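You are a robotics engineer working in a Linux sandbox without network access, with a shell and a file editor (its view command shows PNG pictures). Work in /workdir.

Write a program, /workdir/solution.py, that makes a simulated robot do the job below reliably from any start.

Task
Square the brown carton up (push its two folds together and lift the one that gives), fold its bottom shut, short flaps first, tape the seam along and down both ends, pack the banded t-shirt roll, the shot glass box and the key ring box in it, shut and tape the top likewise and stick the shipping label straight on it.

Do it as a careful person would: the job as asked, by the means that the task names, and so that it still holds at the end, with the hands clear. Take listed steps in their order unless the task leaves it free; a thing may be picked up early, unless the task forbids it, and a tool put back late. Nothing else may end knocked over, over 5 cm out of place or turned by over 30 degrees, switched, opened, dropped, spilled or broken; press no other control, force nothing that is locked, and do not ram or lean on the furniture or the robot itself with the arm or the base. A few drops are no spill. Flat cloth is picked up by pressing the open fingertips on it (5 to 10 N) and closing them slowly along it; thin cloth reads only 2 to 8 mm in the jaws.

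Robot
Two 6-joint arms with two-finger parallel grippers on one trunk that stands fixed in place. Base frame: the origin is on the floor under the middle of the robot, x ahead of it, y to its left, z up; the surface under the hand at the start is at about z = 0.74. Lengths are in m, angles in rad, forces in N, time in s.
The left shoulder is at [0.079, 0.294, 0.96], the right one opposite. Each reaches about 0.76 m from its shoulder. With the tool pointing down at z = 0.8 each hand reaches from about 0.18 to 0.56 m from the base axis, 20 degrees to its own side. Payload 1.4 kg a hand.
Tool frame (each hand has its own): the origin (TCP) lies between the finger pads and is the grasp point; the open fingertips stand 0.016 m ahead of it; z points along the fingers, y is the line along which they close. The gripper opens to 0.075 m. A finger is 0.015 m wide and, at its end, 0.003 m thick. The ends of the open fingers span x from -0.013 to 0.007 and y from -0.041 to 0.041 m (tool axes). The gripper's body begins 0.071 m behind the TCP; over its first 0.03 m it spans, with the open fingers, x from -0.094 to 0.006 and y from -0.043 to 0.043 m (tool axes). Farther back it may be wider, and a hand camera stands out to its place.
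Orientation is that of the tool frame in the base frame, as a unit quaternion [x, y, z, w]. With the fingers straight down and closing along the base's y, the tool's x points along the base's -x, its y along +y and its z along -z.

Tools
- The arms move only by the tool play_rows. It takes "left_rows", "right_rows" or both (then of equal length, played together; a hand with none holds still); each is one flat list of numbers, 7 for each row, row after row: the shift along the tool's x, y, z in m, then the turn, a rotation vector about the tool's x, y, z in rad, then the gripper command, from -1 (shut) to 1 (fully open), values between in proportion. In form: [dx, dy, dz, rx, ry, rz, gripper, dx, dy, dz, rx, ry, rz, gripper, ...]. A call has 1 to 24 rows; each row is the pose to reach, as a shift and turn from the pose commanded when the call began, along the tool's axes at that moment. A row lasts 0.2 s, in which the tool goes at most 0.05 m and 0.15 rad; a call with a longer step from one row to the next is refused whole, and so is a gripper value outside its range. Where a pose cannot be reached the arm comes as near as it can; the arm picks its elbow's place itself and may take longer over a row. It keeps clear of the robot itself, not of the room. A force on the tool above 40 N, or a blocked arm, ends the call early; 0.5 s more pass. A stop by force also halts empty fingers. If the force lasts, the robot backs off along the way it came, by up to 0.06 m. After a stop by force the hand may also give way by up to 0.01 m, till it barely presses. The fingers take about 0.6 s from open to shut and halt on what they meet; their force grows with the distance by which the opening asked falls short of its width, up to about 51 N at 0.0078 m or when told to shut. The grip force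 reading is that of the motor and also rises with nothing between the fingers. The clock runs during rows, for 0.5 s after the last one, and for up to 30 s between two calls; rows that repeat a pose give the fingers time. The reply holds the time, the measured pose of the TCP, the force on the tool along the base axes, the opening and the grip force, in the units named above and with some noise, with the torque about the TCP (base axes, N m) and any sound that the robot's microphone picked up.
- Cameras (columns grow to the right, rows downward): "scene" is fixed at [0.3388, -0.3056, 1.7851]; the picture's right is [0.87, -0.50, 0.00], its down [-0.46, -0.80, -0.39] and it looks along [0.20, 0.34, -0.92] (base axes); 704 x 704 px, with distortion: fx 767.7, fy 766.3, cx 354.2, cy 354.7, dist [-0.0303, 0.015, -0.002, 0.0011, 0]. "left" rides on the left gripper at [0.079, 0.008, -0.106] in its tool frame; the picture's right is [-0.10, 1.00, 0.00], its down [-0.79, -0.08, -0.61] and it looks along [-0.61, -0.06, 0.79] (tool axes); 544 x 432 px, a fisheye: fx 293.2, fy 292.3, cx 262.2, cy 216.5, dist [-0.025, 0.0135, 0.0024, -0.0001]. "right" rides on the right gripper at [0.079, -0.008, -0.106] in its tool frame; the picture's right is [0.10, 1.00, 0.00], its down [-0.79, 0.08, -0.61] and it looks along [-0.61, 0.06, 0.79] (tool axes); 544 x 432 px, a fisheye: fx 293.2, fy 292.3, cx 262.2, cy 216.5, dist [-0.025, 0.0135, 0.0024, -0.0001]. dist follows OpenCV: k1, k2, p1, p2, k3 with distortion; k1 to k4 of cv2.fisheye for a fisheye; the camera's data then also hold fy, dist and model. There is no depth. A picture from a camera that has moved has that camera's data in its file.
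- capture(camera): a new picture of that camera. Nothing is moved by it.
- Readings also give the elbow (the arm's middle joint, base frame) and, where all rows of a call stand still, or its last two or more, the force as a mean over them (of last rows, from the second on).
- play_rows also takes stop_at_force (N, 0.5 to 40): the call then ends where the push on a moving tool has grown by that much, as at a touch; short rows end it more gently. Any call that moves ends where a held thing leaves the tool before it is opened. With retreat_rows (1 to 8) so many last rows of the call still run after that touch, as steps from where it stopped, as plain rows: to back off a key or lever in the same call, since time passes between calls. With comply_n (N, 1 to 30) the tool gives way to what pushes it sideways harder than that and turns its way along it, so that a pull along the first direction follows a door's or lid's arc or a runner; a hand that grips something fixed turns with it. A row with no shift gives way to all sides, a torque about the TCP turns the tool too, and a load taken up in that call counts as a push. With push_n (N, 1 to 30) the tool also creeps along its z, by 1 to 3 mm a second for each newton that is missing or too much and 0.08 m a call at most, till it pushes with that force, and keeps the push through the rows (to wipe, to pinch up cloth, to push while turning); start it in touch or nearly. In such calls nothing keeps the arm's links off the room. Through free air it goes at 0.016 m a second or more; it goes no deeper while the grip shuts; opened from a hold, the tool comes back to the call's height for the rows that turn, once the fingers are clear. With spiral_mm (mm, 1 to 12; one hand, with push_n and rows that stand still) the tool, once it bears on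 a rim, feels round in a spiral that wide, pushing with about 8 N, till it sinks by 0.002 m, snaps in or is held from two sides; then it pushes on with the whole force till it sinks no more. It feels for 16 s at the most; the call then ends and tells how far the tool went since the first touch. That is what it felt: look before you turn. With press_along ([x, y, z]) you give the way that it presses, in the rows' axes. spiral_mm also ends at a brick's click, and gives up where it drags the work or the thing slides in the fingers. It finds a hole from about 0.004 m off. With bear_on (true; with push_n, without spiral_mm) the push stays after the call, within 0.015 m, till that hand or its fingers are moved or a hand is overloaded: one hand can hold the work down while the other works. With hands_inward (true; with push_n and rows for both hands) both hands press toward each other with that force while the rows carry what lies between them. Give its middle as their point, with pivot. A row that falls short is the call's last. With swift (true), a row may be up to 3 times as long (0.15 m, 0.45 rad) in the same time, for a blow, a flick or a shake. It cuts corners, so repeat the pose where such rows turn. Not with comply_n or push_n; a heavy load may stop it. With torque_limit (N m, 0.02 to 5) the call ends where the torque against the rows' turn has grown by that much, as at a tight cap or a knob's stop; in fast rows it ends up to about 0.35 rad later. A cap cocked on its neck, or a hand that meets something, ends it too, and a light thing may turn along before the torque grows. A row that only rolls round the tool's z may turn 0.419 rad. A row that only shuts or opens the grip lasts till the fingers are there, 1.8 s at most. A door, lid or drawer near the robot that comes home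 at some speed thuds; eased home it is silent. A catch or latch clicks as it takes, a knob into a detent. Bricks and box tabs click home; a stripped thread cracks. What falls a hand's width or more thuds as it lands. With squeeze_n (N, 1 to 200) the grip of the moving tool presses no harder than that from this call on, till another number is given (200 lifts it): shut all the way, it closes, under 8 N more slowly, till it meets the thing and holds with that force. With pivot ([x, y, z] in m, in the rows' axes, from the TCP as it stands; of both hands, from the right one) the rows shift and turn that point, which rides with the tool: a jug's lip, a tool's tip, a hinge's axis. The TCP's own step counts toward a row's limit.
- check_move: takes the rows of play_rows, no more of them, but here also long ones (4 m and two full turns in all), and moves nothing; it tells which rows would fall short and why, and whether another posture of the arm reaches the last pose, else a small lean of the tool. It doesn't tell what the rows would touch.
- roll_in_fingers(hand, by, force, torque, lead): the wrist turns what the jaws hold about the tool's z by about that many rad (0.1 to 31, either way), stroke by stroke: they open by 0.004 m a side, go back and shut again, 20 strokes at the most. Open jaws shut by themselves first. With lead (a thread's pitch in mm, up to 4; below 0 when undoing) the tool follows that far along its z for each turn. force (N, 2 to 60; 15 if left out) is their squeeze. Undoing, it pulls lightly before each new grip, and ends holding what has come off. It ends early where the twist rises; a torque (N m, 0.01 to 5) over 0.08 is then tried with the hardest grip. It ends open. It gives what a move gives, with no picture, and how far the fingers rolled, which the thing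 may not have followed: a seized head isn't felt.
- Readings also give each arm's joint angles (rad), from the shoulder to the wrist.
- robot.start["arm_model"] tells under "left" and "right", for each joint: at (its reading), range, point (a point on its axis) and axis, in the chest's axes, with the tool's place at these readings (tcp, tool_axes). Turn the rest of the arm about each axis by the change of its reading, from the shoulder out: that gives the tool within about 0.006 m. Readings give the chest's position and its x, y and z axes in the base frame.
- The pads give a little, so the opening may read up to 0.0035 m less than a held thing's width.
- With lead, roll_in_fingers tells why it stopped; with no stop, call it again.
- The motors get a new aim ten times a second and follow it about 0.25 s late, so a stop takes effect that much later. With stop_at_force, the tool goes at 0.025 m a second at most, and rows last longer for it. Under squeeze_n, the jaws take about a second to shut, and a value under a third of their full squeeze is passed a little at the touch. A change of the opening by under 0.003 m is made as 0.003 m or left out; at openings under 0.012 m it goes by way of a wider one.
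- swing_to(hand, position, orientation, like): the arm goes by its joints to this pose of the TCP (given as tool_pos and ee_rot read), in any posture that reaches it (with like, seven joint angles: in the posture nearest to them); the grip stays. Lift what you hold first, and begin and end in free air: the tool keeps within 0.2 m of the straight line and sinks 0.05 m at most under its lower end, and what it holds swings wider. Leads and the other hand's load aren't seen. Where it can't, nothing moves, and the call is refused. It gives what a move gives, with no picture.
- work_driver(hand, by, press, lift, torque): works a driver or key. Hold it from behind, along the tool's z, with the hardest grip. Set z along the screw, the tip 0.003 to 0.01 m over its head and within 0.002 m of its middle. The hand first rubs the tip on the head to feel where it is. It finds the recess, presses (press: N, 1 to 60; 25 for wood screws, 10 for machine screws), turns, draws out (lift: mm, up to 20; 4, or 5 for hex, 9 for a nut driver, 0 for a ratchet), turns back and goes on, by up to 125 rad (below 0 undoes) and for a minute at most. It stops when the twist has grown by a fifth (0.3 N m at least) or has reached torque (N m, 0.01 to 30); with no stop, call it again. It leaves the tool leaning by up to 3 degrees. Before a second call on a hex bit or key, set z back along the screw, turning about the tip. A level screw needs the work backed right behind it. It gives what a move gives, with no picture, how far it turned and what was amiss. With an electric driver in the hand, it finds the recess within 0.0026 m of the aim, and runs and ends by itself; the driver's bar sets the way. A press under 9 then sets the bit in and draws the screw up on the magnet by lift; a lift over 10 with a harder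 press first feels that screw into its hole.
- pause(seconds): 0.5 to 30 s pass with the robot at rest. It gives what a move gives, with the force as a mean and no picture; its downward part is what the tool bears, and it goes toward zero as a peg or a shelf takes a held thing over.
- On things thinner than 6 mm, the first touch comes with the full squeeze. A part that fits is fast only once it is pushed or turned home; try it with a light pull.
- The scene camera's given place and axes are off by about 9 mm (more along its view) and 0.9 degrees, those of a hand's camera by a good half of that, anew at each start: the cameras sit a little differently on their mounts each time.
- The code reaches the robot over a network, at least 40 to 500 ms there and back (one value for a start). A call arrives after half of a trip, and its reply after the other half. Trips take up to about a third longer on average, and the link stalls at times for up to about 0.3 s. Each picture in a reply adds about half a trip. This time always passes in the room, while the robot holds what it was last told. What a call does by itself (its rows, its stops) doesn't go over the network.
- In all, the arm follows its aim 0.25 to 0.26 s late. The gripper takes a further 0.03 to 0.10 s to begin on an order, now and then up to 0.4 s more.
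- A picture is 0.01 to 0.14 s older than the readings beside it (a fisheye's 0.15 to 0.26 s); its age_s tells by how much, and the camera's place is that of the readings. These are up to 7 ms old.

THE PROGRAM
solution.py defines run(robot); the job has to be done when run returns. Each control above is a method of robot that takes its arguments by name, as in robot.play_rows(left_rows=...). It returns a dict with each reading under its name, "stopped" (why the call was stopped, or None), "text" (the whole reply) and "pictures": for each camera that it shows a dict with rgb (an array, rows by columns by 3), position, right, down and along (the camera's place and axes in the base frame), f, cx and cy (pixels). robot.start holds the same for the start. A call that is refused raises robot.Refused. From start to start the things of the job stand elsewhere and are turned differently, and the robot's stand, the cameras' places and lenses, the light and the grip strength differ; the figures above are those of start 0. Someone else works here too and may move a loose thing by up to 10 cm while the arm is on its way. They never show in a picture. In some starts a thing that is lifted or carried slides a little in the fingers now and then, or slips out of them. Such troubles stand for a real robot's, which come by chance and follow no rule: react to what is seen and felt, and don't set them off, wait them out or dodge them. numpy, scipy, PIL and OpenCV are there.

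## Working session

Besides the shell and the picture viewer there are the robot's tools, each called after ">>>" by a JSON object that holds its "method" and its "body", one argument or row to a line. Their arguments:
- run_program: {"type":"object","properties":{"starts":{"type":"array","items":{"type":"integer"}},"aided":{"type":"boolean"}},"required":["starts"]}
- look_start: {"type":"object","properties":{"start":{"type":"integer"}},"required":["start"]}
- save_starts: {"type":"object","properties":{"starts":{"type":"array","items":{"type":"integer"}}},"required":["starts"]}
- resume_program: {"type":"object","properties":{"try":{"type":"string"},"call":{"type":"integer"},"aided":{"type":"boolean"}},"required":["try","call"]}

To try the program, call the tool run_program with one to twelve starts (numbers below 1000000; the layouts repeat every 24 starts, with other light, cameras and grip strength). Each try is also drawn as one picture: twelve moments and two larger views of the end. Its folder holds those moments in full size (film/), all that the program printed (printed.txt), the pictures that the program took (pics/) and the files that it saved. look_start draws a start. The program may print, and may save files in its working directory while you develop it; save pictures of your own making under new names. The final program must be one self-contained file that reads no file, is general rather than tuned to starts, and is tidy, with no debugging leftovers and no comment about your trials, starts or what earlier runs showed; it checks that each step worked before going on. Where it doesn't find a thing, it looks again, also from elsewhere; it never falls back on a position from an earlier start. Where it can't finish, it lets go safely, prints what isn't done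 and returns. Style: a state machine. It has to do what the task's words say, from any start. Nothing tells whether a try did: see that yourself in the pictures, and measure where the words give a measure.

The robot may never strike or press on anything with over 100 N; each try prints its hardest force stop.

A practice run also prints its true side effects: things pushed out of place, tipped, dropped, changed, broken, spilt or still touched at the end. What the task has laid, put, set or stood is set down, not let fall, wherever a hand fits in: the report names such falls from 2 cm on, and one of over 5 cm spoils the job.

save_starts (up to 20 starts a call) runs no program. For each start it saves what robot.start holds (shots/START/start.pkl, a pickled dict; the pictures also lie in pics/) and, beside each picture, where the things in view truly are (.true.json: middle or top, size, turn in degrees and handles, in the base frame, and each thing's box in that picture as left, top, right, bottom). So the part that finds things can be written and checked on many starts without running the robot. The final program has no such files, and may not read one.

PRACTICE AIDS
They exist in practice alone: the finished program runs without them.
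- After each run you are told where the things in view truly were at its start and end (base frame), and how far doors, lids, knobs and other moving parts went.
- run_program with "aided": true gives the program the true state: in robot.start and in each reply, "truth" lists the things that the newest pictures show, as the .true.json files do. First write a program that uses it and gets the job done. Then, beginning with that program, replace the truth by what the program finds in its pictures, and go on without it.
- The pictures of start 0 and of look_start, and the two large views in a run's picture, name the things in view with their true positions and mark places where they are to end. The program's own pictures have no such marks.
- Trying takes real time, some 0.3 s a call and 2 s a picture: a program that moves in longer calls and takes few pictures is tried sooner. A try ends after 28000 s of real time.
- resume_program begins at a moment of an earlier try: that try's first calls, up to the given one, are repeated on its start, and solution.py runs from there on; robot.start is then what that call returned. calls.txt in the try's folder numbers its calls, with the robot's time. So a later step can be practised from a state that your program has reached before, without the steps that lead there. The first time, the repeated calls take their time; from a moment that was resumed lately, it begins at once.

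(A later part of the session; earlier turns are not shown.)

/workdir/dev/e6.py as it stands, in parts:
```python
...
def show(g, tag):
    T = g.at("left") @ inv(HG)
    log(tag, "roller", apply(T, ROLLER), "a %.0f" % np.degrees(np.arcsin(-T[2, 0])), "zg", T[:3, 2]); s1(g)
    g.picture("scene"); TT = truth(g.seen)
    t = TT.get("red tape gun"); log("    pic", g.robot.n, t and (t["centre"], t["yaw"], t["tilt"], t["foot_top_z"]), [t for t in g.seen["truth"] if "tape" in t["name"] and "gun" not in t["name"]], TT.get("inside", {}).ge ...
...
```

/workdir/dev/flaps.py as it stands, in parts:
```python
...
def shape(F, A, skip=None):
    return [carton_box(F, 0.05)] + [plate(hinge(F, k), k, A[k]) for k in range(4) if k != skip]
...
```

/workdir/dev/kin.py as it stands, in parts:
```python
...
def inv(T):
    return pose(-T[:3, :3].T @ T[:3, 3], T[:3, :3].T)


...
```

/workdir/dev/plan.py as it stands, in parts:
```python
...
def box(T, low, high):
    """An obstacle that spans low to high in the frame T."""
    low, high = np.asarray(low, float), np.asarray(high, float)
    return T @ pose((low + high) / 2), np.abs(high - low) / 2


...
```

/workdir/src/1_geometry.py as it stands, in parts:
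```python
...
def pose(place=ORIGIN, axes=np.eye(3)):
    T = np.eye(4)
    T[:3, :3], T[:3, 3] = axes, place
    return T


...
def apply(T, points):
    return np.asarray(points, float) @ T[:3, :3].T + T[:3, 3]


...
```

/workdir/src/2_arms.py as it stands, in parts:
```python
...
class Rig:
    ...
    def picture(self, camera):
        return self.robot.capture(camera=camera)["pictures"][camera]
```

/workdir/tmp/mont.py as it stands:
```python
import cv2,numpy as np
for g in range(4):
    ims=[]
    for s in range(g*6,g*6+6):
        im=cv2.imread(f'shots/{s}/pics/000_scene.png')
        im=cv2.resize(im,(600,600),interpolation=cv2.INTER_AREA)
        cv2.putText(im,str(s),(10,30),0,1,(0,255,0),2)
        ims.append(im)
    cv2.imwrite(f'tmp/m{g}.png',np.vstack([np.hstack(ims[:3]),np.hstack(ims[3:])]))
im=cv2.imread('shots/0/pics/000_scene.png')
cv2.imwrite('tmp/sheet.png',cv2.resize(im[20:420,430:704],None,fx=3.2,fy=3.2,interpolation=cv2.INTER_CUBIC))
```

```bash
cd /workdir; cat dev/dbg.py; cat dev/gun.py; cat dev/off.py; cat dev/mk.sh dev/dry dev/show dev/last; cat dev/crop.py
```

```text
import json, time
np.set_printoptions(precision=4, suppress=True, linewidth=200)
_log = open("log.txt", "a")
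def log(*a):
    print(*a, file=_log, flush=True)
def truth(r):
    return {t["name"].replace("brown carton ", ""): t for t in r.get("truth", [])}
def st(g, tag=""):
    for h in HANDS:
        A = g.at(h); C = g.cmd[h]
        log(tag, h[0], "at", A[:3, 3], "err", np.round((A[:3, 3] - C[:3, 3]) * 1000, 1), "ang", np.round(np.degrees(Rot.from_matrix(A[:3, :3] @ C[:3, :3].T).as_rotvec()), 1), "F", g.force(h), "gap", g.opening(h), "stop", (g.last["stopped"] or "")[:90])
def look_pose(hand, eye, target, upv=(0, 0, 1)):
    """tool pose so that the hand camera is at eye and looks at target"""
    s = SIDE[hand]
    al = unit([-0.6088, -0.0606 * s, 0.791]); ri = unit(np.array([-0.1 * s, 0.995, 0.0])); ri = unit(ri - (ri @ al) * al)
    C = pose([0.079, 0.008 * s, -0.106], np.column_stack([ri, np.cross(al, ri), al]))
    z = unit(np.array(target, float) - eye)
    W = pose(eye, axes_zy(z, np.array(upv, float)))
    return W @ inv(C)
def view(g, hand, target, dist, d, xhint=(0, 0, -1), off=20):
    """put the hand camera at dist from target, looking along d, target in the free upper part of the picture"""
    d = unit(d)
    R = axes_zx(d, xhint)
    R = R @ rot([0, 1, 0], np.radians(off))
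    eye = np.array(target) - dist * d
    return pose(eye - R @ [0.079, 0.008 * SIDE[hand], -0.106], R)
def tr(g, tag="", cam="scene"):
    g.picture(cam)
    T = truth(g.seen)
    s = " ".join("%s=%.0f" % (n.replace(" flap", "").replace("bottom", "B").replace("top", "T").replace(" ", ""), t["now"]) for n, t in sorted(T.items()) if "now" in t)
    c = T.get("brown carton"); i = T.get("inside")
    log(tag, "t=%.0f" % g.last["time"], s, "| front", c and (c["centre"], c["yaw"], c["tilt"]), "| in", i and (i["top"], i["yaw"]))
    return T
def tip(p, R):
    return pose(np.array(p) - R @ [0, 0, 0.016], R)
def settle(g, n=2, **tg):
    for _ in range(n):
        g.go(**{h: moved(g.cmd[h], np.clip(T[:3, 3] - g.at(h)[:3, 3], -0.01, 0.01) * 0.8) for h, T in tg.items()})
def wall_angle(T):
    for n in ("left wall", "right wall"):
        if n in T: return T[n]["now"]
    if "back wall" in T: return 180 - T["back wall"]["now"]
    return -1
def s1(g, tag=""):
    if DRY: return
    log(tag, " | ".join("%s %s e%s F%s" % (h[0], np.round(g.at(h)[:3, 3], 3), np.round((g.at(h)[:3, 3] - g.cmd[h][:3, 3]) * 1000).astype(int), np.round(g.force(h)).astype(int)) for h in HANDS), (g.last["stopped"] or "")[:80])
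_rows = Rig.rows
def _rows_dbg(self, paths, grips=None, pushes=None, **o):
    for h, p in paths.items():
        r = [reach(h, T) for T in p]
        if min(r) < 0.02: log("!!REACH", h, round(min(r), 2), solve(h, p[int(np.argmin(r))])[0], p[int(np.argmin(r))][:3, 3])
    if DRY:
        n = len(next(iter(paths.values()))); c = 9
        for k in range(n):
            P = {h: paths[h][k] if h in paths else self.cmd[h] for h in HANDS}
            c = min(c, clearances("left", solve("left", P["left"])[0], self.tool("left"), [], arm_balls("right", solve("right", P["right"])[0], self.tool("right")))[-1])
        if c < 0.005: log("!!ARMS", round(c, 3))
    out = _rows(self, paths, grips, pushes, **o)
    for l in self.last["text"].split("\n"):
        if l and not l.startswith(("time", "left_", "right_", "chest", "left joints", "right joints")): log("   >>", l[:260])
    return out
Rig.rows = _rows_dbg
import pickle, base64, os
RESUME = None
class Counted:
    def __init__(self, robot, n=0):
        self._r = robot; self.n = n; self.start = robot.start; self.Refused = robot.Refused
    def __getattr__(self, k):
        f = getattr(self._r, k)
        def call(**kw):
            self.n += 1
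            return f(**kw)
        return call
def ck(g, name, obj=None):
    last = {k: v for k, v in g.last.items() if k not in ("pictures", "truth")}
    pickle.dump(dict(n=g.robot.n, load=g.load, sent=g.sent, push=g.push, weight=g.weight, point=g.point, cmd=g.cmd, grip=g.grip, last=last, obj=obj), open("ck_%s.pkl" % name, "wb"))
def dev_rig(robot):
    g = Rig.__new__(Rig)
    if RESUME:
        d = pickle.loads(base64.b64decode(RESUME))
        g.robot = Counted(robot, d["n"]); g.cmd, g.grip, g.last, g.obj = d["cmd"], d["grip"], d["last"], d["obj"]
        g.load = d.get("load", {h: np.zeros((0, 4)) for h in HANDS}); g.sent = d.get("sent", dict(g.cmd)); g.push = d.get("push", {h: np.zeros(3) for h in HANDS})
        g.weight = d.get("weight", {h: (0.0, FINGERTIP) for h in HANDS}); g.point = d.get("point", {h: FINGERTIP for h in HANDS})
    else:
        g.__init__(Counted(robot)); g.obj = None
    return g
def variant():
    for k in range(100):
        try:
            os.close(os.open("/workdir/tmp/var_%d" % k, os.O_CREAT | os.O_EXCL)); return k
        except FileExistsError: pass
        except Exception as e:
            log("no variant", e); return 0
KPTS = {"left wall": (0.1067, 0, 0), "right wall": (-0.1067, 0, 0), "back wall": (0, 0.0767, 0), "brown carton": (0, -0.0767, 0)}
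for _n, _p in list(KPTS.items()):
    for _e, _s in (("top", 1), ("bottom", -1)):
        KPTS["%s %s flap" % (_n.split()[0].replace("brown", "front"), _e)] = (_p[0], _p[1], _s * (0.047 if _p[0] else 0.051))
def ktruth(T):
    a, b = zip(*[(KPTS[n], t["pivot"] if "flap" in n else t["centre"]) for n, t in T.items() if n in KPTS])
    a, b = np.array(a), np.array(b)
    R = Rot.align_vectors(b - b.mean(0), a - a.mean(0))[0].as_matrix()
    return pose(b.mean(0) - R @ a.mean(0), R)
DRY = False
def kp(g, tag="", cam="scene", want=None):
    if DRY:
        if want is not None: g.dryK = want
        return getattr(g, "dryK", g.obj[0] if isinstance(g.obj, tuple) else g.obj)
    g.picture(cam); T = truth(g.seen)
    s = " ".join("%s=%.0f" % (n.replace(" flap", "").replace("bottom", "B").replace("top", "T").replace(" ", ""), t["now"]) for n, t in sorted(T.items()) if "now" in t and abs(t["now"]) > 1.5)
    try: K = ktruth(T)
    except Exception as e: log(tag, "no K", s); return None
    log(tag, "#%d t=%.0f" % (g.robot.n, g.last["time"]), s, "| c", np.round(K[:3, 3], 3), "x", np.round(K[:3, 0], 2), "z", np.round(K[:3, 2], 2))
    return K
def pick(h, f, grid):
    """best parameters for a family of pose lists"""
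    r, p = max(((min(reach(h, T) for T in f(*p)), p) for p in grid), key=lambda t: t[0]); log("   pick", h, round(r, 2), p); return p
def both(seq): return {h: [s[h] for s in seq] for h in HANDS}
def rad(a): return np.radians(a)
def heading(a): return np.array([np.cos(rad(a)), np.sin(rad(a)), 0.0])
def seam(K, near=60):
    """level frame at the carton's centre, x along the seam"""
    a = np.degrees(np.arctan2(K[1, 0], K[0, 0])); a = (a - near + 90) % 180 - 90 + near
    return pose(K[:3, 3], rot(UP, rad(a)))

class Abort(Exception): pass
def must(why):
    if why: log("ABORT", why[:150]); raise Abort(why)
import itertools
def arms_apart(L, R, wl=0.0, wr=0.0):
    return clearances("left", solve("left", L)[0], hand_balls(wl), [], arm_balls("right", solve("right", R)[0], hand_balls(wr)))[-1]
def carton_box(F, top=0.125): return box(F, [-0.112, -0.082, -0.13], [0.112, 0.082, top])
def up(T, z): return moved(T, [0, 0, z])
def choose(h, f, grid, boxes=(), w=0.075, load=np.zeros((0, 4)), first=0, other=None):
    tool = np.vstack([hand_balls(w), load])
    def score(p):
        P = f(*p); r = min(reach(h, T) for T in P)
        c = clearances(h, np.array([solve(h, T)[0] for T in P[first:]]), tool, list(boxes), other)[:, 4:].min() if boxes and r > -0.2 else 1
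        return min(r, 15 * c), r, c
    sc, p = max(((score(p), p) for p in grid), key=lambda t: t[0]); log("   choose", h, np.round(sc, 3), np.round(p, 3)); return p
def long_flaps(F): return [box(F, [-0.105, 0.075 * k, 0], [0.105, 0.079 * k, 0.125]) for k in (1, -1)]
def rest(h): return pose([0.3, 0.3 * SIDE[h], 1.0], axes_zx([0.3, 0, -1], [-1, 0, 0]))
def need(g, name, lo):
    if not DRY and truth(g.seen).get(name, {"now": 999})["now"] < lo: must("flap " + name)
_rows2 = Rig.rows
def _rows_trace(self, paths, grips=None, pushes=None, **o):
    out = _rows2(self, paths, grips, pushes, **o)
    if not DRY and not out:
        with open("trace.jsonl", "a") as f:
            for h in paths:
                f.write(json.dumps(dict(h=h, n=self.robot.n, cmd=self.sent[h].tolist(), at=self.at(h).tolist(), q=list(self.last[h + "_joint angles"]), F=list(self.last[h + "_force"]), M=list(self.last[h + "_ft_torque"]))) + "\n")
    return out
Rig.rows = _rows_trace
ROLLER = np.array([0.234, -0.033, 0.0])
GUN_BALLS = np.array([[-0.045, 0, 0, 0.02], [-0.015, 0, 0, 0.02], [0.015, 0, 0, 0.02], [0.05, 0, 0, 0.02], [0.127, 0.027, 0, 0.058],
                      [0.1, -0.01, -0.018, 0.014], [0.19, -0.015, 0, 0.026], [0.234, -0.033, 0.014, 0.0135], [0.234, -0.033, -0.014, 0.0135]])
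def gunpose(S, s, z, a, y=0):
    """gun with its roller at (s, y, z) in the seam frame S, handle raised by a degrees toward +x"""
    a = np.radians(a); t = np.array([1.0, 0, 0]); xg = -t * np.cos(a) - UP * np.sin(a); yg = -t * np.sin(a) + UP * np.cos(a)
    R = np.column_stack([xg, yg, np.cross(xg, yg)]); return S @ pose(np.array([s, y, z]) - R @ ROLLER, R)
def HGf(b, flip, x=0.04):
    b = np.radians(b); return pose([x, 0, -0.004], axes_zx([np.sin(b), 0, -np.cos(b)], [flip, 0, 0]))
def gunload(HG): return np.column_stack([apply(inv(HG), GUN_BALLS[:, :3]), GUN_BALLS[:, 3]])
def holdpose(S, s, off, p, z=0.0, y=0.0):
    o, p = np.radians(off), np.radians(p)
    R = axes_zx([np.cos(o) * np.cos(p), np.sin(o) * np.cos(p), -np.sin(p)], [-np.cos(o), -np.sin(o), 0])
    return S @ pose(np.array([s, y, z]) - R @ [0.007, 0, 0.016], R)
def gb(G): return [box(G, [-0.06, -0.012, -0.03], [0.06, 0.012, 0.02]), box(G, [0.07, -0.045, -0.03], [0.25, 0.08, 0.03])]
ROLL = [box(pose([0.27, 0.389, 0.76]), [-0.075, -0.03, -0.02], [0.075, 0.03, 0.02])]
G2 = pose([0.42, 0.25, 0.769], rot(UP, rad(70))); HB = HGf(0, 1, 0.04)
def carry_gun(g, HG): g.carry("left", gunload(HG), 3.8, apply(inv(HG), [0.115, 0.01, 0]), apply(inv(HG), ROLLER))
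def on_edge(S, t, end=-1, over=0.0):
    """roller centre (s, z) and the push direction when it has come t degrees round the edge from the wall to the top"""
    n = np.array([end * np.cos(rad(t)), 0, np.sin(rad(t))]); p = np.array([end * 0.1085, 0, 0]) + n * 0.0125
    return p[0], p[2], -S[:3, :3] @ n
def roller(g, S, HG=None):
    G = inv(S) @ g.at("left") @ inv(HB if HG is None else HG); return np.round(apply(G, ROLLER) * 1000), round(np.degrees(np.arctan2(-G[2, 0], -G[0, 0])))
def gun_truth(g, S):
    t = truth(g.seen).get("red tape gun") if not DRY else None
    if not t: return ""
    h, c = apply(inv(S), t["handles"][0]), apply(inv(S), t["centre"]); d = c - h
    a = np.arctan2(d[2], d[0]) + np.arctan2(0.0175, 0.0935); lat = d[1] / 0.0935
    xg = np.array([np.cos(a), lat, np.sin(a)]); yg = np.array([np.sin(a), 0, -np.cos(a)])
    return "true roller %s a %.0f handle %s" % (np.round((h + 0.234 * xg - 0.033 * yg) * 1000), np.degrees(np.arctan2(-xg[2], -xg[0])), np.round(h * 1000))
def hand_camera(hand):
    s = SIDE[hand]; al = unit([-0.6088, -0.0606 * s, 0.791]); ri = unit([-0.1 * s, 0.995, 0.0]); ri = unit(ri - (ri @ al) * al)
    return pose([0.079, 0.008 * s, -0.106], np.column_stack([ri, np.cross(al, ri), al]))
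def viewpoint(g, hand, target, facing, boxes, dist=0.22):
    dice = np.random.default_rng(1); q = dice.uniform(np.maximum(LOW + 0.1, [-1.5, -1.2, 0.6, -2, 0, -2]), np.minimum(HIGH - 0.1, [1.5, 1.5, 2.8, 2, 3, 2]), (4000, 6)); best = None
    for spread in (0.3, 0.15, 0.07, 0.03, 0):
        T, joints = forward(hand, q); C = T @ hand_camera(hand); d = target - C[:, :3, 3]; n = np.linalg.norm(d, axis=1)
        local = np.einsum("nij,ni->nj", C[:, :3, :3], d / n[:, None])
        ahead = ((joints[3][:, :2] - [0.06, 0.3 * SIDE[hand]]) * np.stack([np.cos(q[:, 0]), -SIDE[hand] * np.sin(q[:, 0])], -1)).sum(-1)
        clear = np.minimum(clearances(hand, q, g.tool(hand), boxes, g.other_arm(hand)).min(-1), ahead - 0.08)
        cost = 2 * (1 - local @ unit([0, -0.35, 1])) + (1 + d @ unit(facing) / n) + 20 * (n - dist) ** 2 + 30 * np.maximum(0.035 - clear, 0)
        top = q[np.argsort(cost)[:20]]
        q = np.clip(np.vstack([top, np.repeat(top, 40, 0) + spread * dice.normal(size=(800, 6))]), np.maximum(LOW + 0.1, [-9, -9, 0.6, -9, -9, -9]), HIGH - 0.1)
    return forward(hand, top[0])[0]
import sys,json,pickle,os
for _f in ('kin','plan','cam'): exec(open(f'/workdir/dev/{_f}.py').read())
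np.set_printoptions(precision=4, suppress=True, linewidth=200)
def loadcam(p):
    p=p.replace('.png',''); d=json.load(open(p+'.json')); d['rgb']=cv2.imread(p+'.png')[...,::-1]; return Cam(d)
def save(n,im,g=1): cv2.imwrite(f'/workdir/tmp/{n}.png',(255*(im[...,::-1]/255.)**g).astype(np.uint8))
def ortho(c,x0,x1,y0,y1,z,res):
    X,Y=np.meshgrid(np.arange(x1,x0,-res),np.arange(y1,y0,-res),indexing='ij')
    return c.sample(np.stack([X,Y,np.full_like(X,z)],-1))
#!/bin/bash
rm -f /workdir/tmp/var_*; cd /workdir/dev; cat kin.py plan.py cam.py rig.py dbg.py "$@" > ../solution.py
if [ -n "$RES" ]; then python3 - <<P
import glob,pickle,base64
r,n="$RES".split(":"); f=glob.glob('/workdir/runs/%03d_*/ck_%s.pkl'%(int(r),n))[0]
b=open(f,'rb').read(); open('/workdir/solution.py','a').write('\nRESUME = %r\n'%base64.b64encode(b).decode())
import re,pickletools
ops=[a for o,a,p in pickletools.genops(b)]; i=ops.index('n'); print('resume try',f.split('/')[-2],'call',[a for a in ops[i:] if isinstance(a,int)][0])
P
fi
python3 -m py_compile ../solution.py
#!/usr/bin/env python3
import os,sys,traceback
os.makedirs('/workdir/tmp/dry',exist_ok=True); os.chdir('/workdir/tmp/dry')
exec(open('/workdir/solution.py').read()); DRY=True
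log=print
class R:
    Refused=Exception; start={}
    def __init__(s): s.g=None
    def reply(s):
        d={'stopped':None,'text':'','time':0,'truth':[],'pictures':{'scene':None,'left':None,'right':None}}
        for h in HANDS:
            T=s.g.sent[h]; d.update({h+'_tool_pos':list(T[:3,3]),h+'_ee_rot':list(Rot.from_matrix(T[:3,:3]).as_quat()),h+'_force':[0,0,0],h+'_finger_gap':(s.g.grip[h]+1)*.0375})
        return d
    def __getattr__(s,k): return lambda **kw: s.reply()
Rig.at=lambda s,h: s.cmd[h]
r=R(); _d=dev_rig
def dev_rig(robot):
    r.g=_d(robot); return r.g
try: run(r)
except Abort: traceback.print_exc(limit=2)
os.system('rm -f /workdir/tmp/var_*')
#!/bin/bash
R=$(/workdir/dev/last $1); echo $R; cut -c1-300 $R/log.txt | sed 's/[a-z]*[BT]=-\?0 //g'; tail -5 $R/printed.txt; tail -1 $R/calls.txt
#!/bin/bash
ls -d /workdir/runs/*/ | sort -V | tail -n ${1:-1} | head -1
#!/usr/bin/env python3
# crop.py x y z halfsize_m cols px files... : crops round a world point -> tmp/a.png
import sys
exec(open('/workdir/dev/off.py').read())
a=sys.argv[1:]; P=np.array(a[:3],float); hs=float(a[3]); cols=int(a[4]); px=int(a[5]); ims=[]
for f in a[6:]:
    c=loadcam(f)
    if c.fisheye: im=cv2.resize(c.rgb[::-1,::-1],(px,int(px*432/544)),interpolation=cv2.INTER_AREA); im=cv2.copyMakeBorder(im,0,px-im.shape[0],0,0,0)
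    else:
        u=c.project(P); w=hs*c.f[0]/np.linalg.norm(P-c.T[:3,3]); s=px/(2*w)
        im=cv2.warpAffine(c.rgb,np.array([[s,0,-s*(u[0]-w)],[0,s,-s*(u[1]-w)]]),(px,px),flags=cv2.INTER_CUBIC)
    im=np.ascontiguousarray(im); cv2.putText(im,os.path.basename(f)[:-4],(5,14),0,0.45,(0,255,0),1); ims.append(im)
while len(ims)%cols: ims.append(np.zeros_like(ims[0]))
save('a',np.vstack([np.hstack(ims[k:k+cols]) for k in range(0,len(ims),cols)]),float(os.environ.get('GAMMA',0.75)))
```

```bash
cd /workdir; cat dev/mont.py; python3 dev/mont.py m 3 0.75 shots/{0,1,2,3,4,5}/pics/000_scene.png; cat shots/0/pics/000_scene.json; python3 -c "
import json
for t in json.load(open('shots/0/pics/000_scene.true.json')): print(t)
"; ls runs | tail -3; ls runs/063*; ls runs/063*/pics | head
```

```text
#!/usr/bin/env python3
# mont.py out cols scale files...
import sys,cv2,numpy as np,os
out,cols,sc=sys.argv[1],int(sys.argv[2]),float(sys.argv[3]); fs=sys.argv[4:]
ims=[]
for f in fs:
    im=cv2.imread(f); im=cv2.resize(im,None,fx=sc,fy=sc,interpolation=cv2.INTER_AREA if sc<1 else cv2.INTER_CUBIC)
    g=float(os.environ.get('GAMMA',1)); im=(255*(im/255.)**g).astype(np.uint8)
    cv2.putText(im,os.path.basename(f)[:-4],(5,16),0,0.5,(0,255,0),1); ims.append(im)
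H=max(i.shape[0] for i in ims);W=max(i.shape[1] for i in ims)
ims=[cv2.copyMakeBorder(i,0,H-i.shape[0],0,W-i.shape[1],0) for i in ims]
while len(ims)%cols: ims.append(np.zeros_like(ims[0]))
cv2.imwrite('/workdir/tmp/'+out+'.png',np.vstack([np.hstack(ims[k:k+cols]) for k in range(0,len(ims),cols)]))
{"position": [0.3388, -0.3056, 1.7851], "right": [0.8653, -0.5013, 0.0], "down": [-0.4616, -0.7967, -0.3901], "along": [0.1955, 0.3375, -0.9208], "f": 767.7, "cx": 354.2, "cy": 354.7, "fy": 766.3, "dist": [-0.0303, 0.015, -0.002, 0.0011, 0], "model": "radial", "age_s": 0.043}time_s
things
064_start14
065_start14
067_start14
calls.txt
ck_taped.pkl
film
film.png
log.txt
pics
printed.txt
solution.py
trace.jsonl
435_scene.json
435_scene.png
437_scene.json
437_scene.png
439_scene.json
439_scene.png
441_scene.json
441_scene.png
443_scene.json
443_scene.png
```

View /workdir/tmp/m.png

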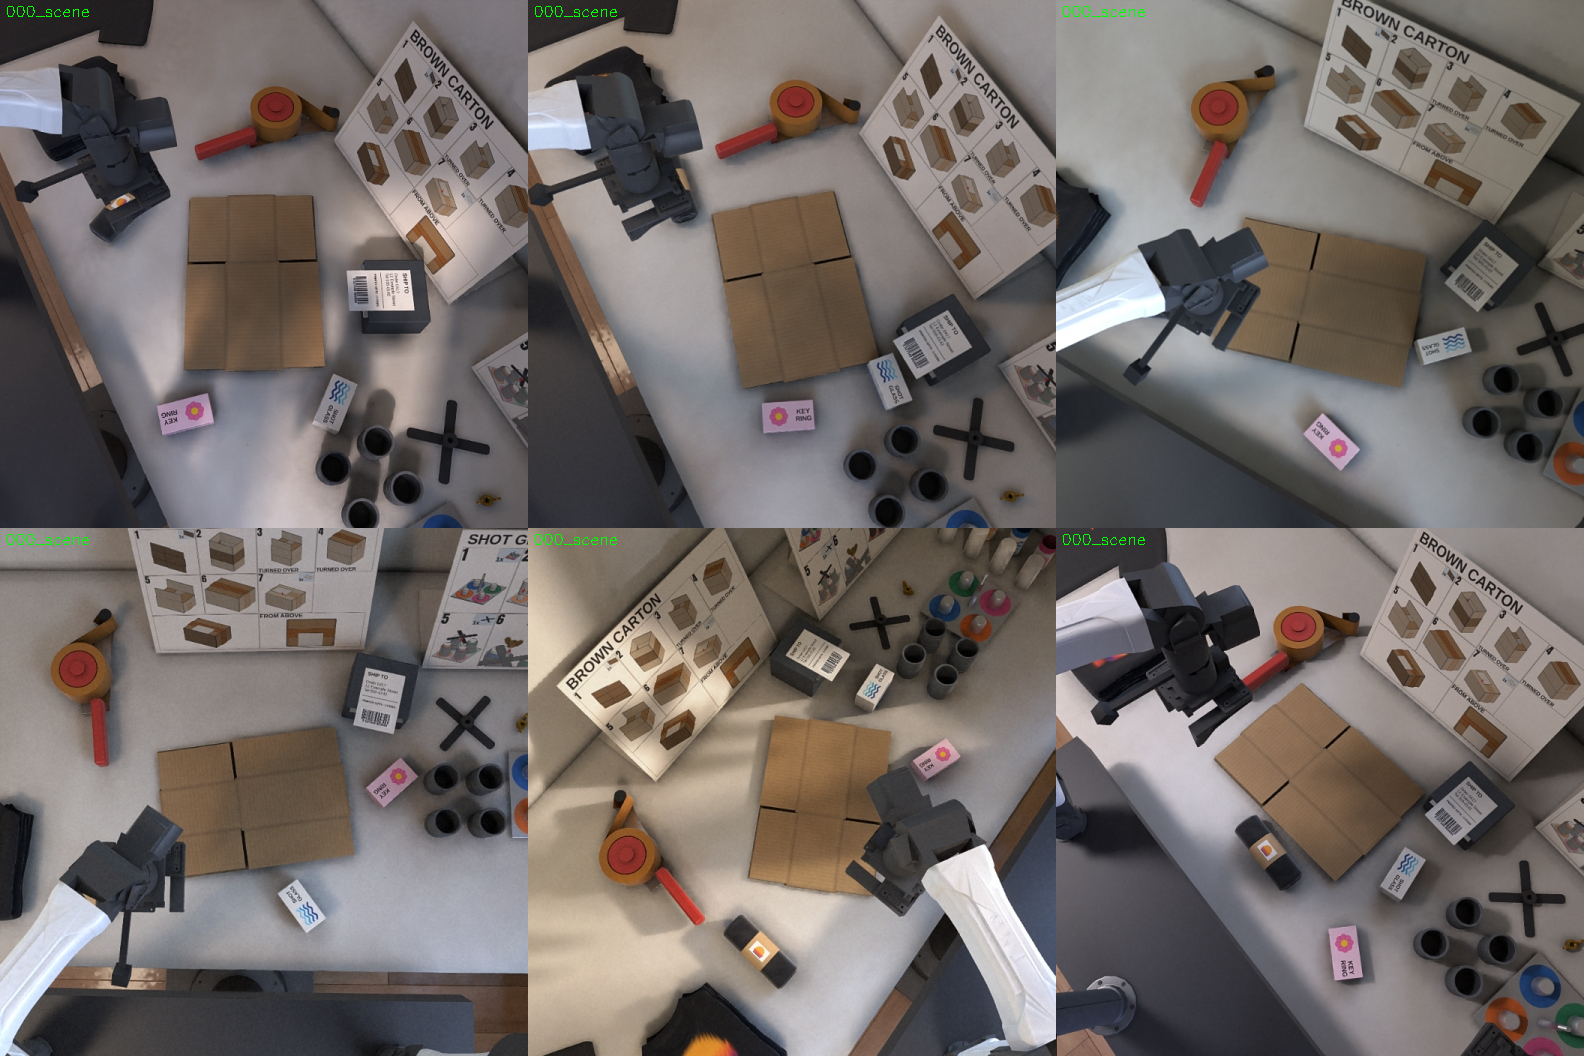

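```bash
cd /workdir; python3 -c "
import json
for t in json.load(open('shots/0/pics/000_scene.true.json'))['things']: print(t)
" | cut -c1-400; ls runs/063*/pics | wc -l; head -3 runs/063*/calls.txt; python3 - <<'E'
import pickle
s=pickle.load(open('/workdir/shots/0/start.pkl','rb'))
print(s.keys()); print(s['pictures']['left'].keys())
E
```

```text
{'name': 'banded t-shirt roll', 'centre': [0.368, 0.309, 0.76], 'size': [0.15, 0.054, 0.04], 'yaw': 27.0, 'tilt': 0, 'foot_top_z': [0.74, 0.78], 'box': [119, 255, 181, 324]}
{'name': 'brown carton inside', 'top': [0.519, 0.143, 0.818], 'size': [0.198, 0.138], 'yaw': -118.0}
{'name': 'shot glass box', 'centre': [0.532, -0.226, 0.762], 'size': [0.088, 0.045, 0.045], 'yaw': -144.0, 'tilt': 0, 'foot_top_z': [0.74, 0.785], 'box': [416, 498, 477, 580]}
{'name': 'key ring box', 'centre': [0.298, -0.115, 0.753], 'size': [0.09, 0.05, 0.026], 'yaw': 166.0, 'tilt': 0, 'foot_top_z': [0.74, 0.766], 'box': [209, 524, 287, 581]}
{'name': 'shipping label', 'centre': [0.698, -0.099, 0.815], 'size': [0.076, 0.114, 0.0], 'yaw': -119.0, 'tilt': 0, 'foot_top_z': [0.814, 0.816], 'box': [462, 360, 553, 415]}
{'name': 'brown carton front bottom flap', 'centre': [0.48, 0.164, 0.742], 'handles': [[0.47, 0.208, 0.742]], 'moves': 'turns', 'axis': [0.47, 0.89, 0.0], 'pivot': [0.514, 0.146, 0.742], 'now': 0.0, 'shut_open': [90.0, 0.0], 'box': [250, 265, 301, 353]}
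{'name': 'brown carton left bottom flap', 'centre': [0.498, 0.189, 0.748], 'handles': [[0.46, 0.181, 0.749]], 'moves': 'turns', 'axis': [-0.47, -0.88, 0.03], 'pivot': [0.531, 0.171, 0.748], 'now': 0.0, 'shut_open': [90.0, 0.0], 'box': [251, 263, 304, 350]}
{'name': 'silicone wrap', 'centre': [0.472, -0.398, 0.772], 'size': [0.052, 0.051, 0.064], 'yaw': -90.0, 'tilt': 0, 'foot_top_z': [0.74, 0.804], 'box': [455, 664, 506, 710]}
{'name': 'brown carton back bottom flap', 'centre': [0.41, 0.031, 0.751], 'handles': [[0.368, 0.015, 0.751]], 'moves': 'turns', 'axis': [-0.47, -0.89, 0.0], 'pivot': [0.444, 0.013, 0.751], 'now': 0.0, 'shut_open': [90.0, 0.0], 'box': [245, 351, 301, 493]}
{'name': 'silicone wrap', 'centre': [0.472, -0.315, 0.772], 'size': [0.052, 0.051, 0.064], 'yaw': -90.0, 'tilt': 0, 'foot_top_z': [0.74, 0.804], 'box': [420, 601, 468, 648]}
{'name': 'brown carton right bottom flap', 'centre': [0.4, 0.003, 0.744], 'handles': [[0.385, 0.038, 0.744]], 'moves': 'turns', 'axis': [0.47, 0.88, -0.03], 'pivot': [0.434, -0.015, 0.744], 'now': -0.0, 'shut_open': [90.0, 0.0], 'box': [248, 492, 300, 494]}
{'name': 'brown carton left wall', 'centre': [0.573, 0.149, 0.748], 'moves': 'turns', 'axis': [-0.89, 0.47, 0.0], 'pivot': [0.538, 0.083, 0.749], 'now': 2.0, 'shut_open': [90.0, 0.0], 'box': [304, 259, 370, 350]}
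{'name': 'brown carton back wall', 'centre': [0.489, -0.01, 0.751], 'moves': 'turns', 'axis': [-0.89, 0.47, 0.0], 'pivot': [0.44, -0.103, 0.749], 'now': 178.0, 'shut_open': [90.0, 0.0], 'box': [300, 348, 378, 496]}
{'name': 'silicone wrap', 'centre': [0.555, -0.398, 0.772], 'size': [0.052, 0.051, 0.064], 'yaw': -90.0, 'tilt': 0, 'foot_top_z': [0.74, 0.804], 'box': [510, 628, 565, 675]}
{'name': 'oven rack', 'centre': [0.532, -0.54, 0.799], 'size': [0.17, 0.17, 0.118], 'yaw': -90.0, 'tilt': 0, 'foot_top_z': [0.74, 0.858], 'box': [534, 668, 625, 710]}
{'name': 'white shot glass', 'centre': [0.467, -0.676, 0.78], 'size': [0.038, 0.038, 0.08], 'yaw': -90.0, 'tilt': 0, 'foot_top_z': [0.74, 0.82]}
30
1 2.8 s play_rows
2 6.7 s play_rows
3 9.4 s play_rows
dict_keys(['stopped', 'text', 'time', 'left_tool_pos', 'left_ee_rot', 'left_force', 'left_ft_torque', 'left_finger_gap', 'left_grasp_force', 'left_joint angles', 'left_elbow', 'right_tool_pos', 'right_ee_rot', 'right_force', 'right_ft_torque', 'right_finger_gap', 'right_grasp_force', 'right_joint angles', 'right_elbow', 'chest position', 'chest axes', 'pictures', 'arm_model'])
dict_keys(['position', 'right', 'down', 'along', 'f', 'cx', 'cy', 'fy', 'dist', 'model', 'age_s', 'rgb'])
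```

```bash
cd /workdir; cat > src/4_camera.py <<'E'
# ----------------------------------------------------------------------------------------------------------- cameras

class View:
    """A picture with its camera's place and lens, and the balls (centres, radii) that may stand in its way."""

    def __init__(self, picture, correction=np.eye(4), blockers=None):
        self.rgb = np.ascontiguousarray(picture["rgb"]).astype(np.uint8)
        U, _, Vt = np.linalg.svd(np.column_stack([picture["right"], picture["down"], picture["along"]]).astype(float))
        self.given = pose(picture["position"], U @ Vt)
        self.pose = self.given @ correction
        self.focal = np.array([picture["f"], picture.get("fy", picture["f"])], float)
        self.centre = np.array([picture["cx"], picture["cy"]], float)
        self.lens = np.array([*picture.get("dist", []), 0, 0, 0, 0, 0], float)[:5]
        self.fisheye = picture.get("model") == "fisheye"
        self.blockers = blockers

    @property
    def eye(self):
        return self.pose[:3, 3]

    def project(self, points):
        p, k = (np.asarray(points, float) - self.eye) @ self.pose[:3, :3], self.lens
        if self.fisheye:
            r = np.maximum(np.hypot(p[..., 0], p[..., 1]), 1e-9)
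            angle = np.minimum(np.arctan2(r, p[..., 2]), 1.6)
            a2 = angle * angle
            bent = p[..., :2] * (angle * (1 + a2 * (k[0] + a2 * (k[1] + a2 * (k[2] + a2 * k[3])))) / r)[..., None]
        else:
            x, y = (np.clip(p[..., i] / np.maximum(p[..., 2], 1e-3), -1.5, 1.5) for i in (0, 1))
            r2 = x * x + y * y
            radial = 1 + r2 * (k[0] + r2 * (k[1] + r2 * k[4]))
            bent = np.stack([x * radial + 2 * k[2] * x * y + k[3] * (r2 + 2 * x * x),
                             y * radial + k[2] * (r2 + 2 * y * y) + 2 * k[3] * x * y], -1)
        return bent * self.focal + self.centre

    def sample(self, image, points):
        """The values of a picture-sized image where the points show."""
        pixels = self.project(points).astype(np.float32)
        flat = np.resize(pixels.reshape(-1, 2), (-(-pixels.size // 2048), 1024, 2))
        values = cv2.remap(image, flat, None, cv2.INTER_LINEAR, borderMode=cv2.BORDER_REPLICATE)
        return values.reshape(-1, *image.shape[2:])[:pixels.size // 2].reshape(pixels.shape[:-1] + image.shape[2:])

    def outside(self, points, border=3):
        pixels = self.project(points)
        return ((pixels < border) | (pixels > np.array(self.rgb.shape[1::-1]) - 1 - border)).any(-1)

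    def hidden(self, points, balls):
        """Which points lie behind one of the balls."""
        rays = np.asarray(points) - self.eye
        lengths = np.linalg.norm(rays, axis=-1, keepdims=True)
        centres = balls[0] - self.eye
        along = np.clip(rays @ centres.T / lengths, 0, lengths)
        return ((centres ** 2).sum(-1) - 2 * along * (rays @ centres.T) / lengths + along ** 2 < balls[1] ** 2).any(-1)

    def shows(self, points):
        return ~self.outside(points) & ~self.hidden(points, self.blockers)

    def behind(self, points, shape, margin=0.0):
        """Which points lie in or behind a box."""
        T, half = shape
        start = apply(inv(T), self.eye)
        step = apply(inv(T), points) - start + 1e-12
        a, b = (-half - margin - start) / step, (half + margin - start) / step
        enter, leave = np.minimum(a, b).max(-1), np.maximum(a, b).min(-1)
        return (enter < leave) & (enter < 1) & (leave > 0)


E
python3 - <<'E'
import json,glob,numpy as np,collections
D=collections.defaultdict(list)
for s in range(24):
    seen={}
    for c in ('scene','left','right'):
        for t in json.load(open(f'/workdir/shots/{s}/pics/000_{c}.true.json'))['things']:
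            if 'centre' in t and 'size' in t and 'carton' not in t['name']: seen[(t['name'],tuple(t['centre']))]=t
    for k,t in seen.items(): D[t['name']].append((s,t['centre'],t['size'],t.get('yaw'),t.get('foot_top_z')))
for n,v in D.items():
    c=np.array([x[1] for x in v]); print(n,len(v),c.min(0),c.max(0),v[0][2],v[0][3],v[0][4])
E
```

```text
banded t-shirt roll 24 [0.249 0.055 0.76 ] [0.453 0.402 0.76 ] [0.15, 0.054, 0.04] 27.0 [0.74, 0.78]
shot glass box 24 [ 0.253 -0.31   0.762] [ 0.69  -0.098  0.762] [0.088, 0.045, 0.045] -144.0 [0.74, 0.785]
key ring box 24 [ 0.233 -0.323  0.753] [ 0.59  -0.007  0.753] [0.09, 0.05, 0.026] 166.0 [0.74, 0.766]
shipping label 24 [ 0.492 -0.368  0.815] [ 0.712 -0.099  0.815] [0.076, 0.114, 0.0] -119.0 [0.814, 0.816]
silicone wrap 69 [ 0.422 -0.498  0.772] [ 0.555 -0.265  0.772] [0.052, 0.051, 0.064] -90.0 [0.74, 0.804]
oven rack 10 [ 0.482 -0.64   0.799] [ 0.532 -0.49   0.799] [0.17, 0.17, 0.118] -90.0 [0.74, 0.858]
white shot glass 12 [ 0.417 -0.776  0.78 ] [ 0.613 -0.626  0.78 ] [0.038, 0.038, 0.08] -90.0 [0.74, 0.82]
label feeder 3 [ 0.517 -0.286  0.777] [ 0.633 -0.234  0.777] [0.12, 0.118, 0.075] -103.0 [0.74, 0.815]
red tape gun 1 [0.557 0.26  0.769] [0.557 0.26  0.769] [0.307, 0.125, 0.058] 4.0 [0.74, 0.798]
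folded printed t-shirt 1 [0.338 0.466 0.792] [0.338 0.466 0.792] [0.189, 0.229, 0.021] -90.0 [0.782, 0.802]
```

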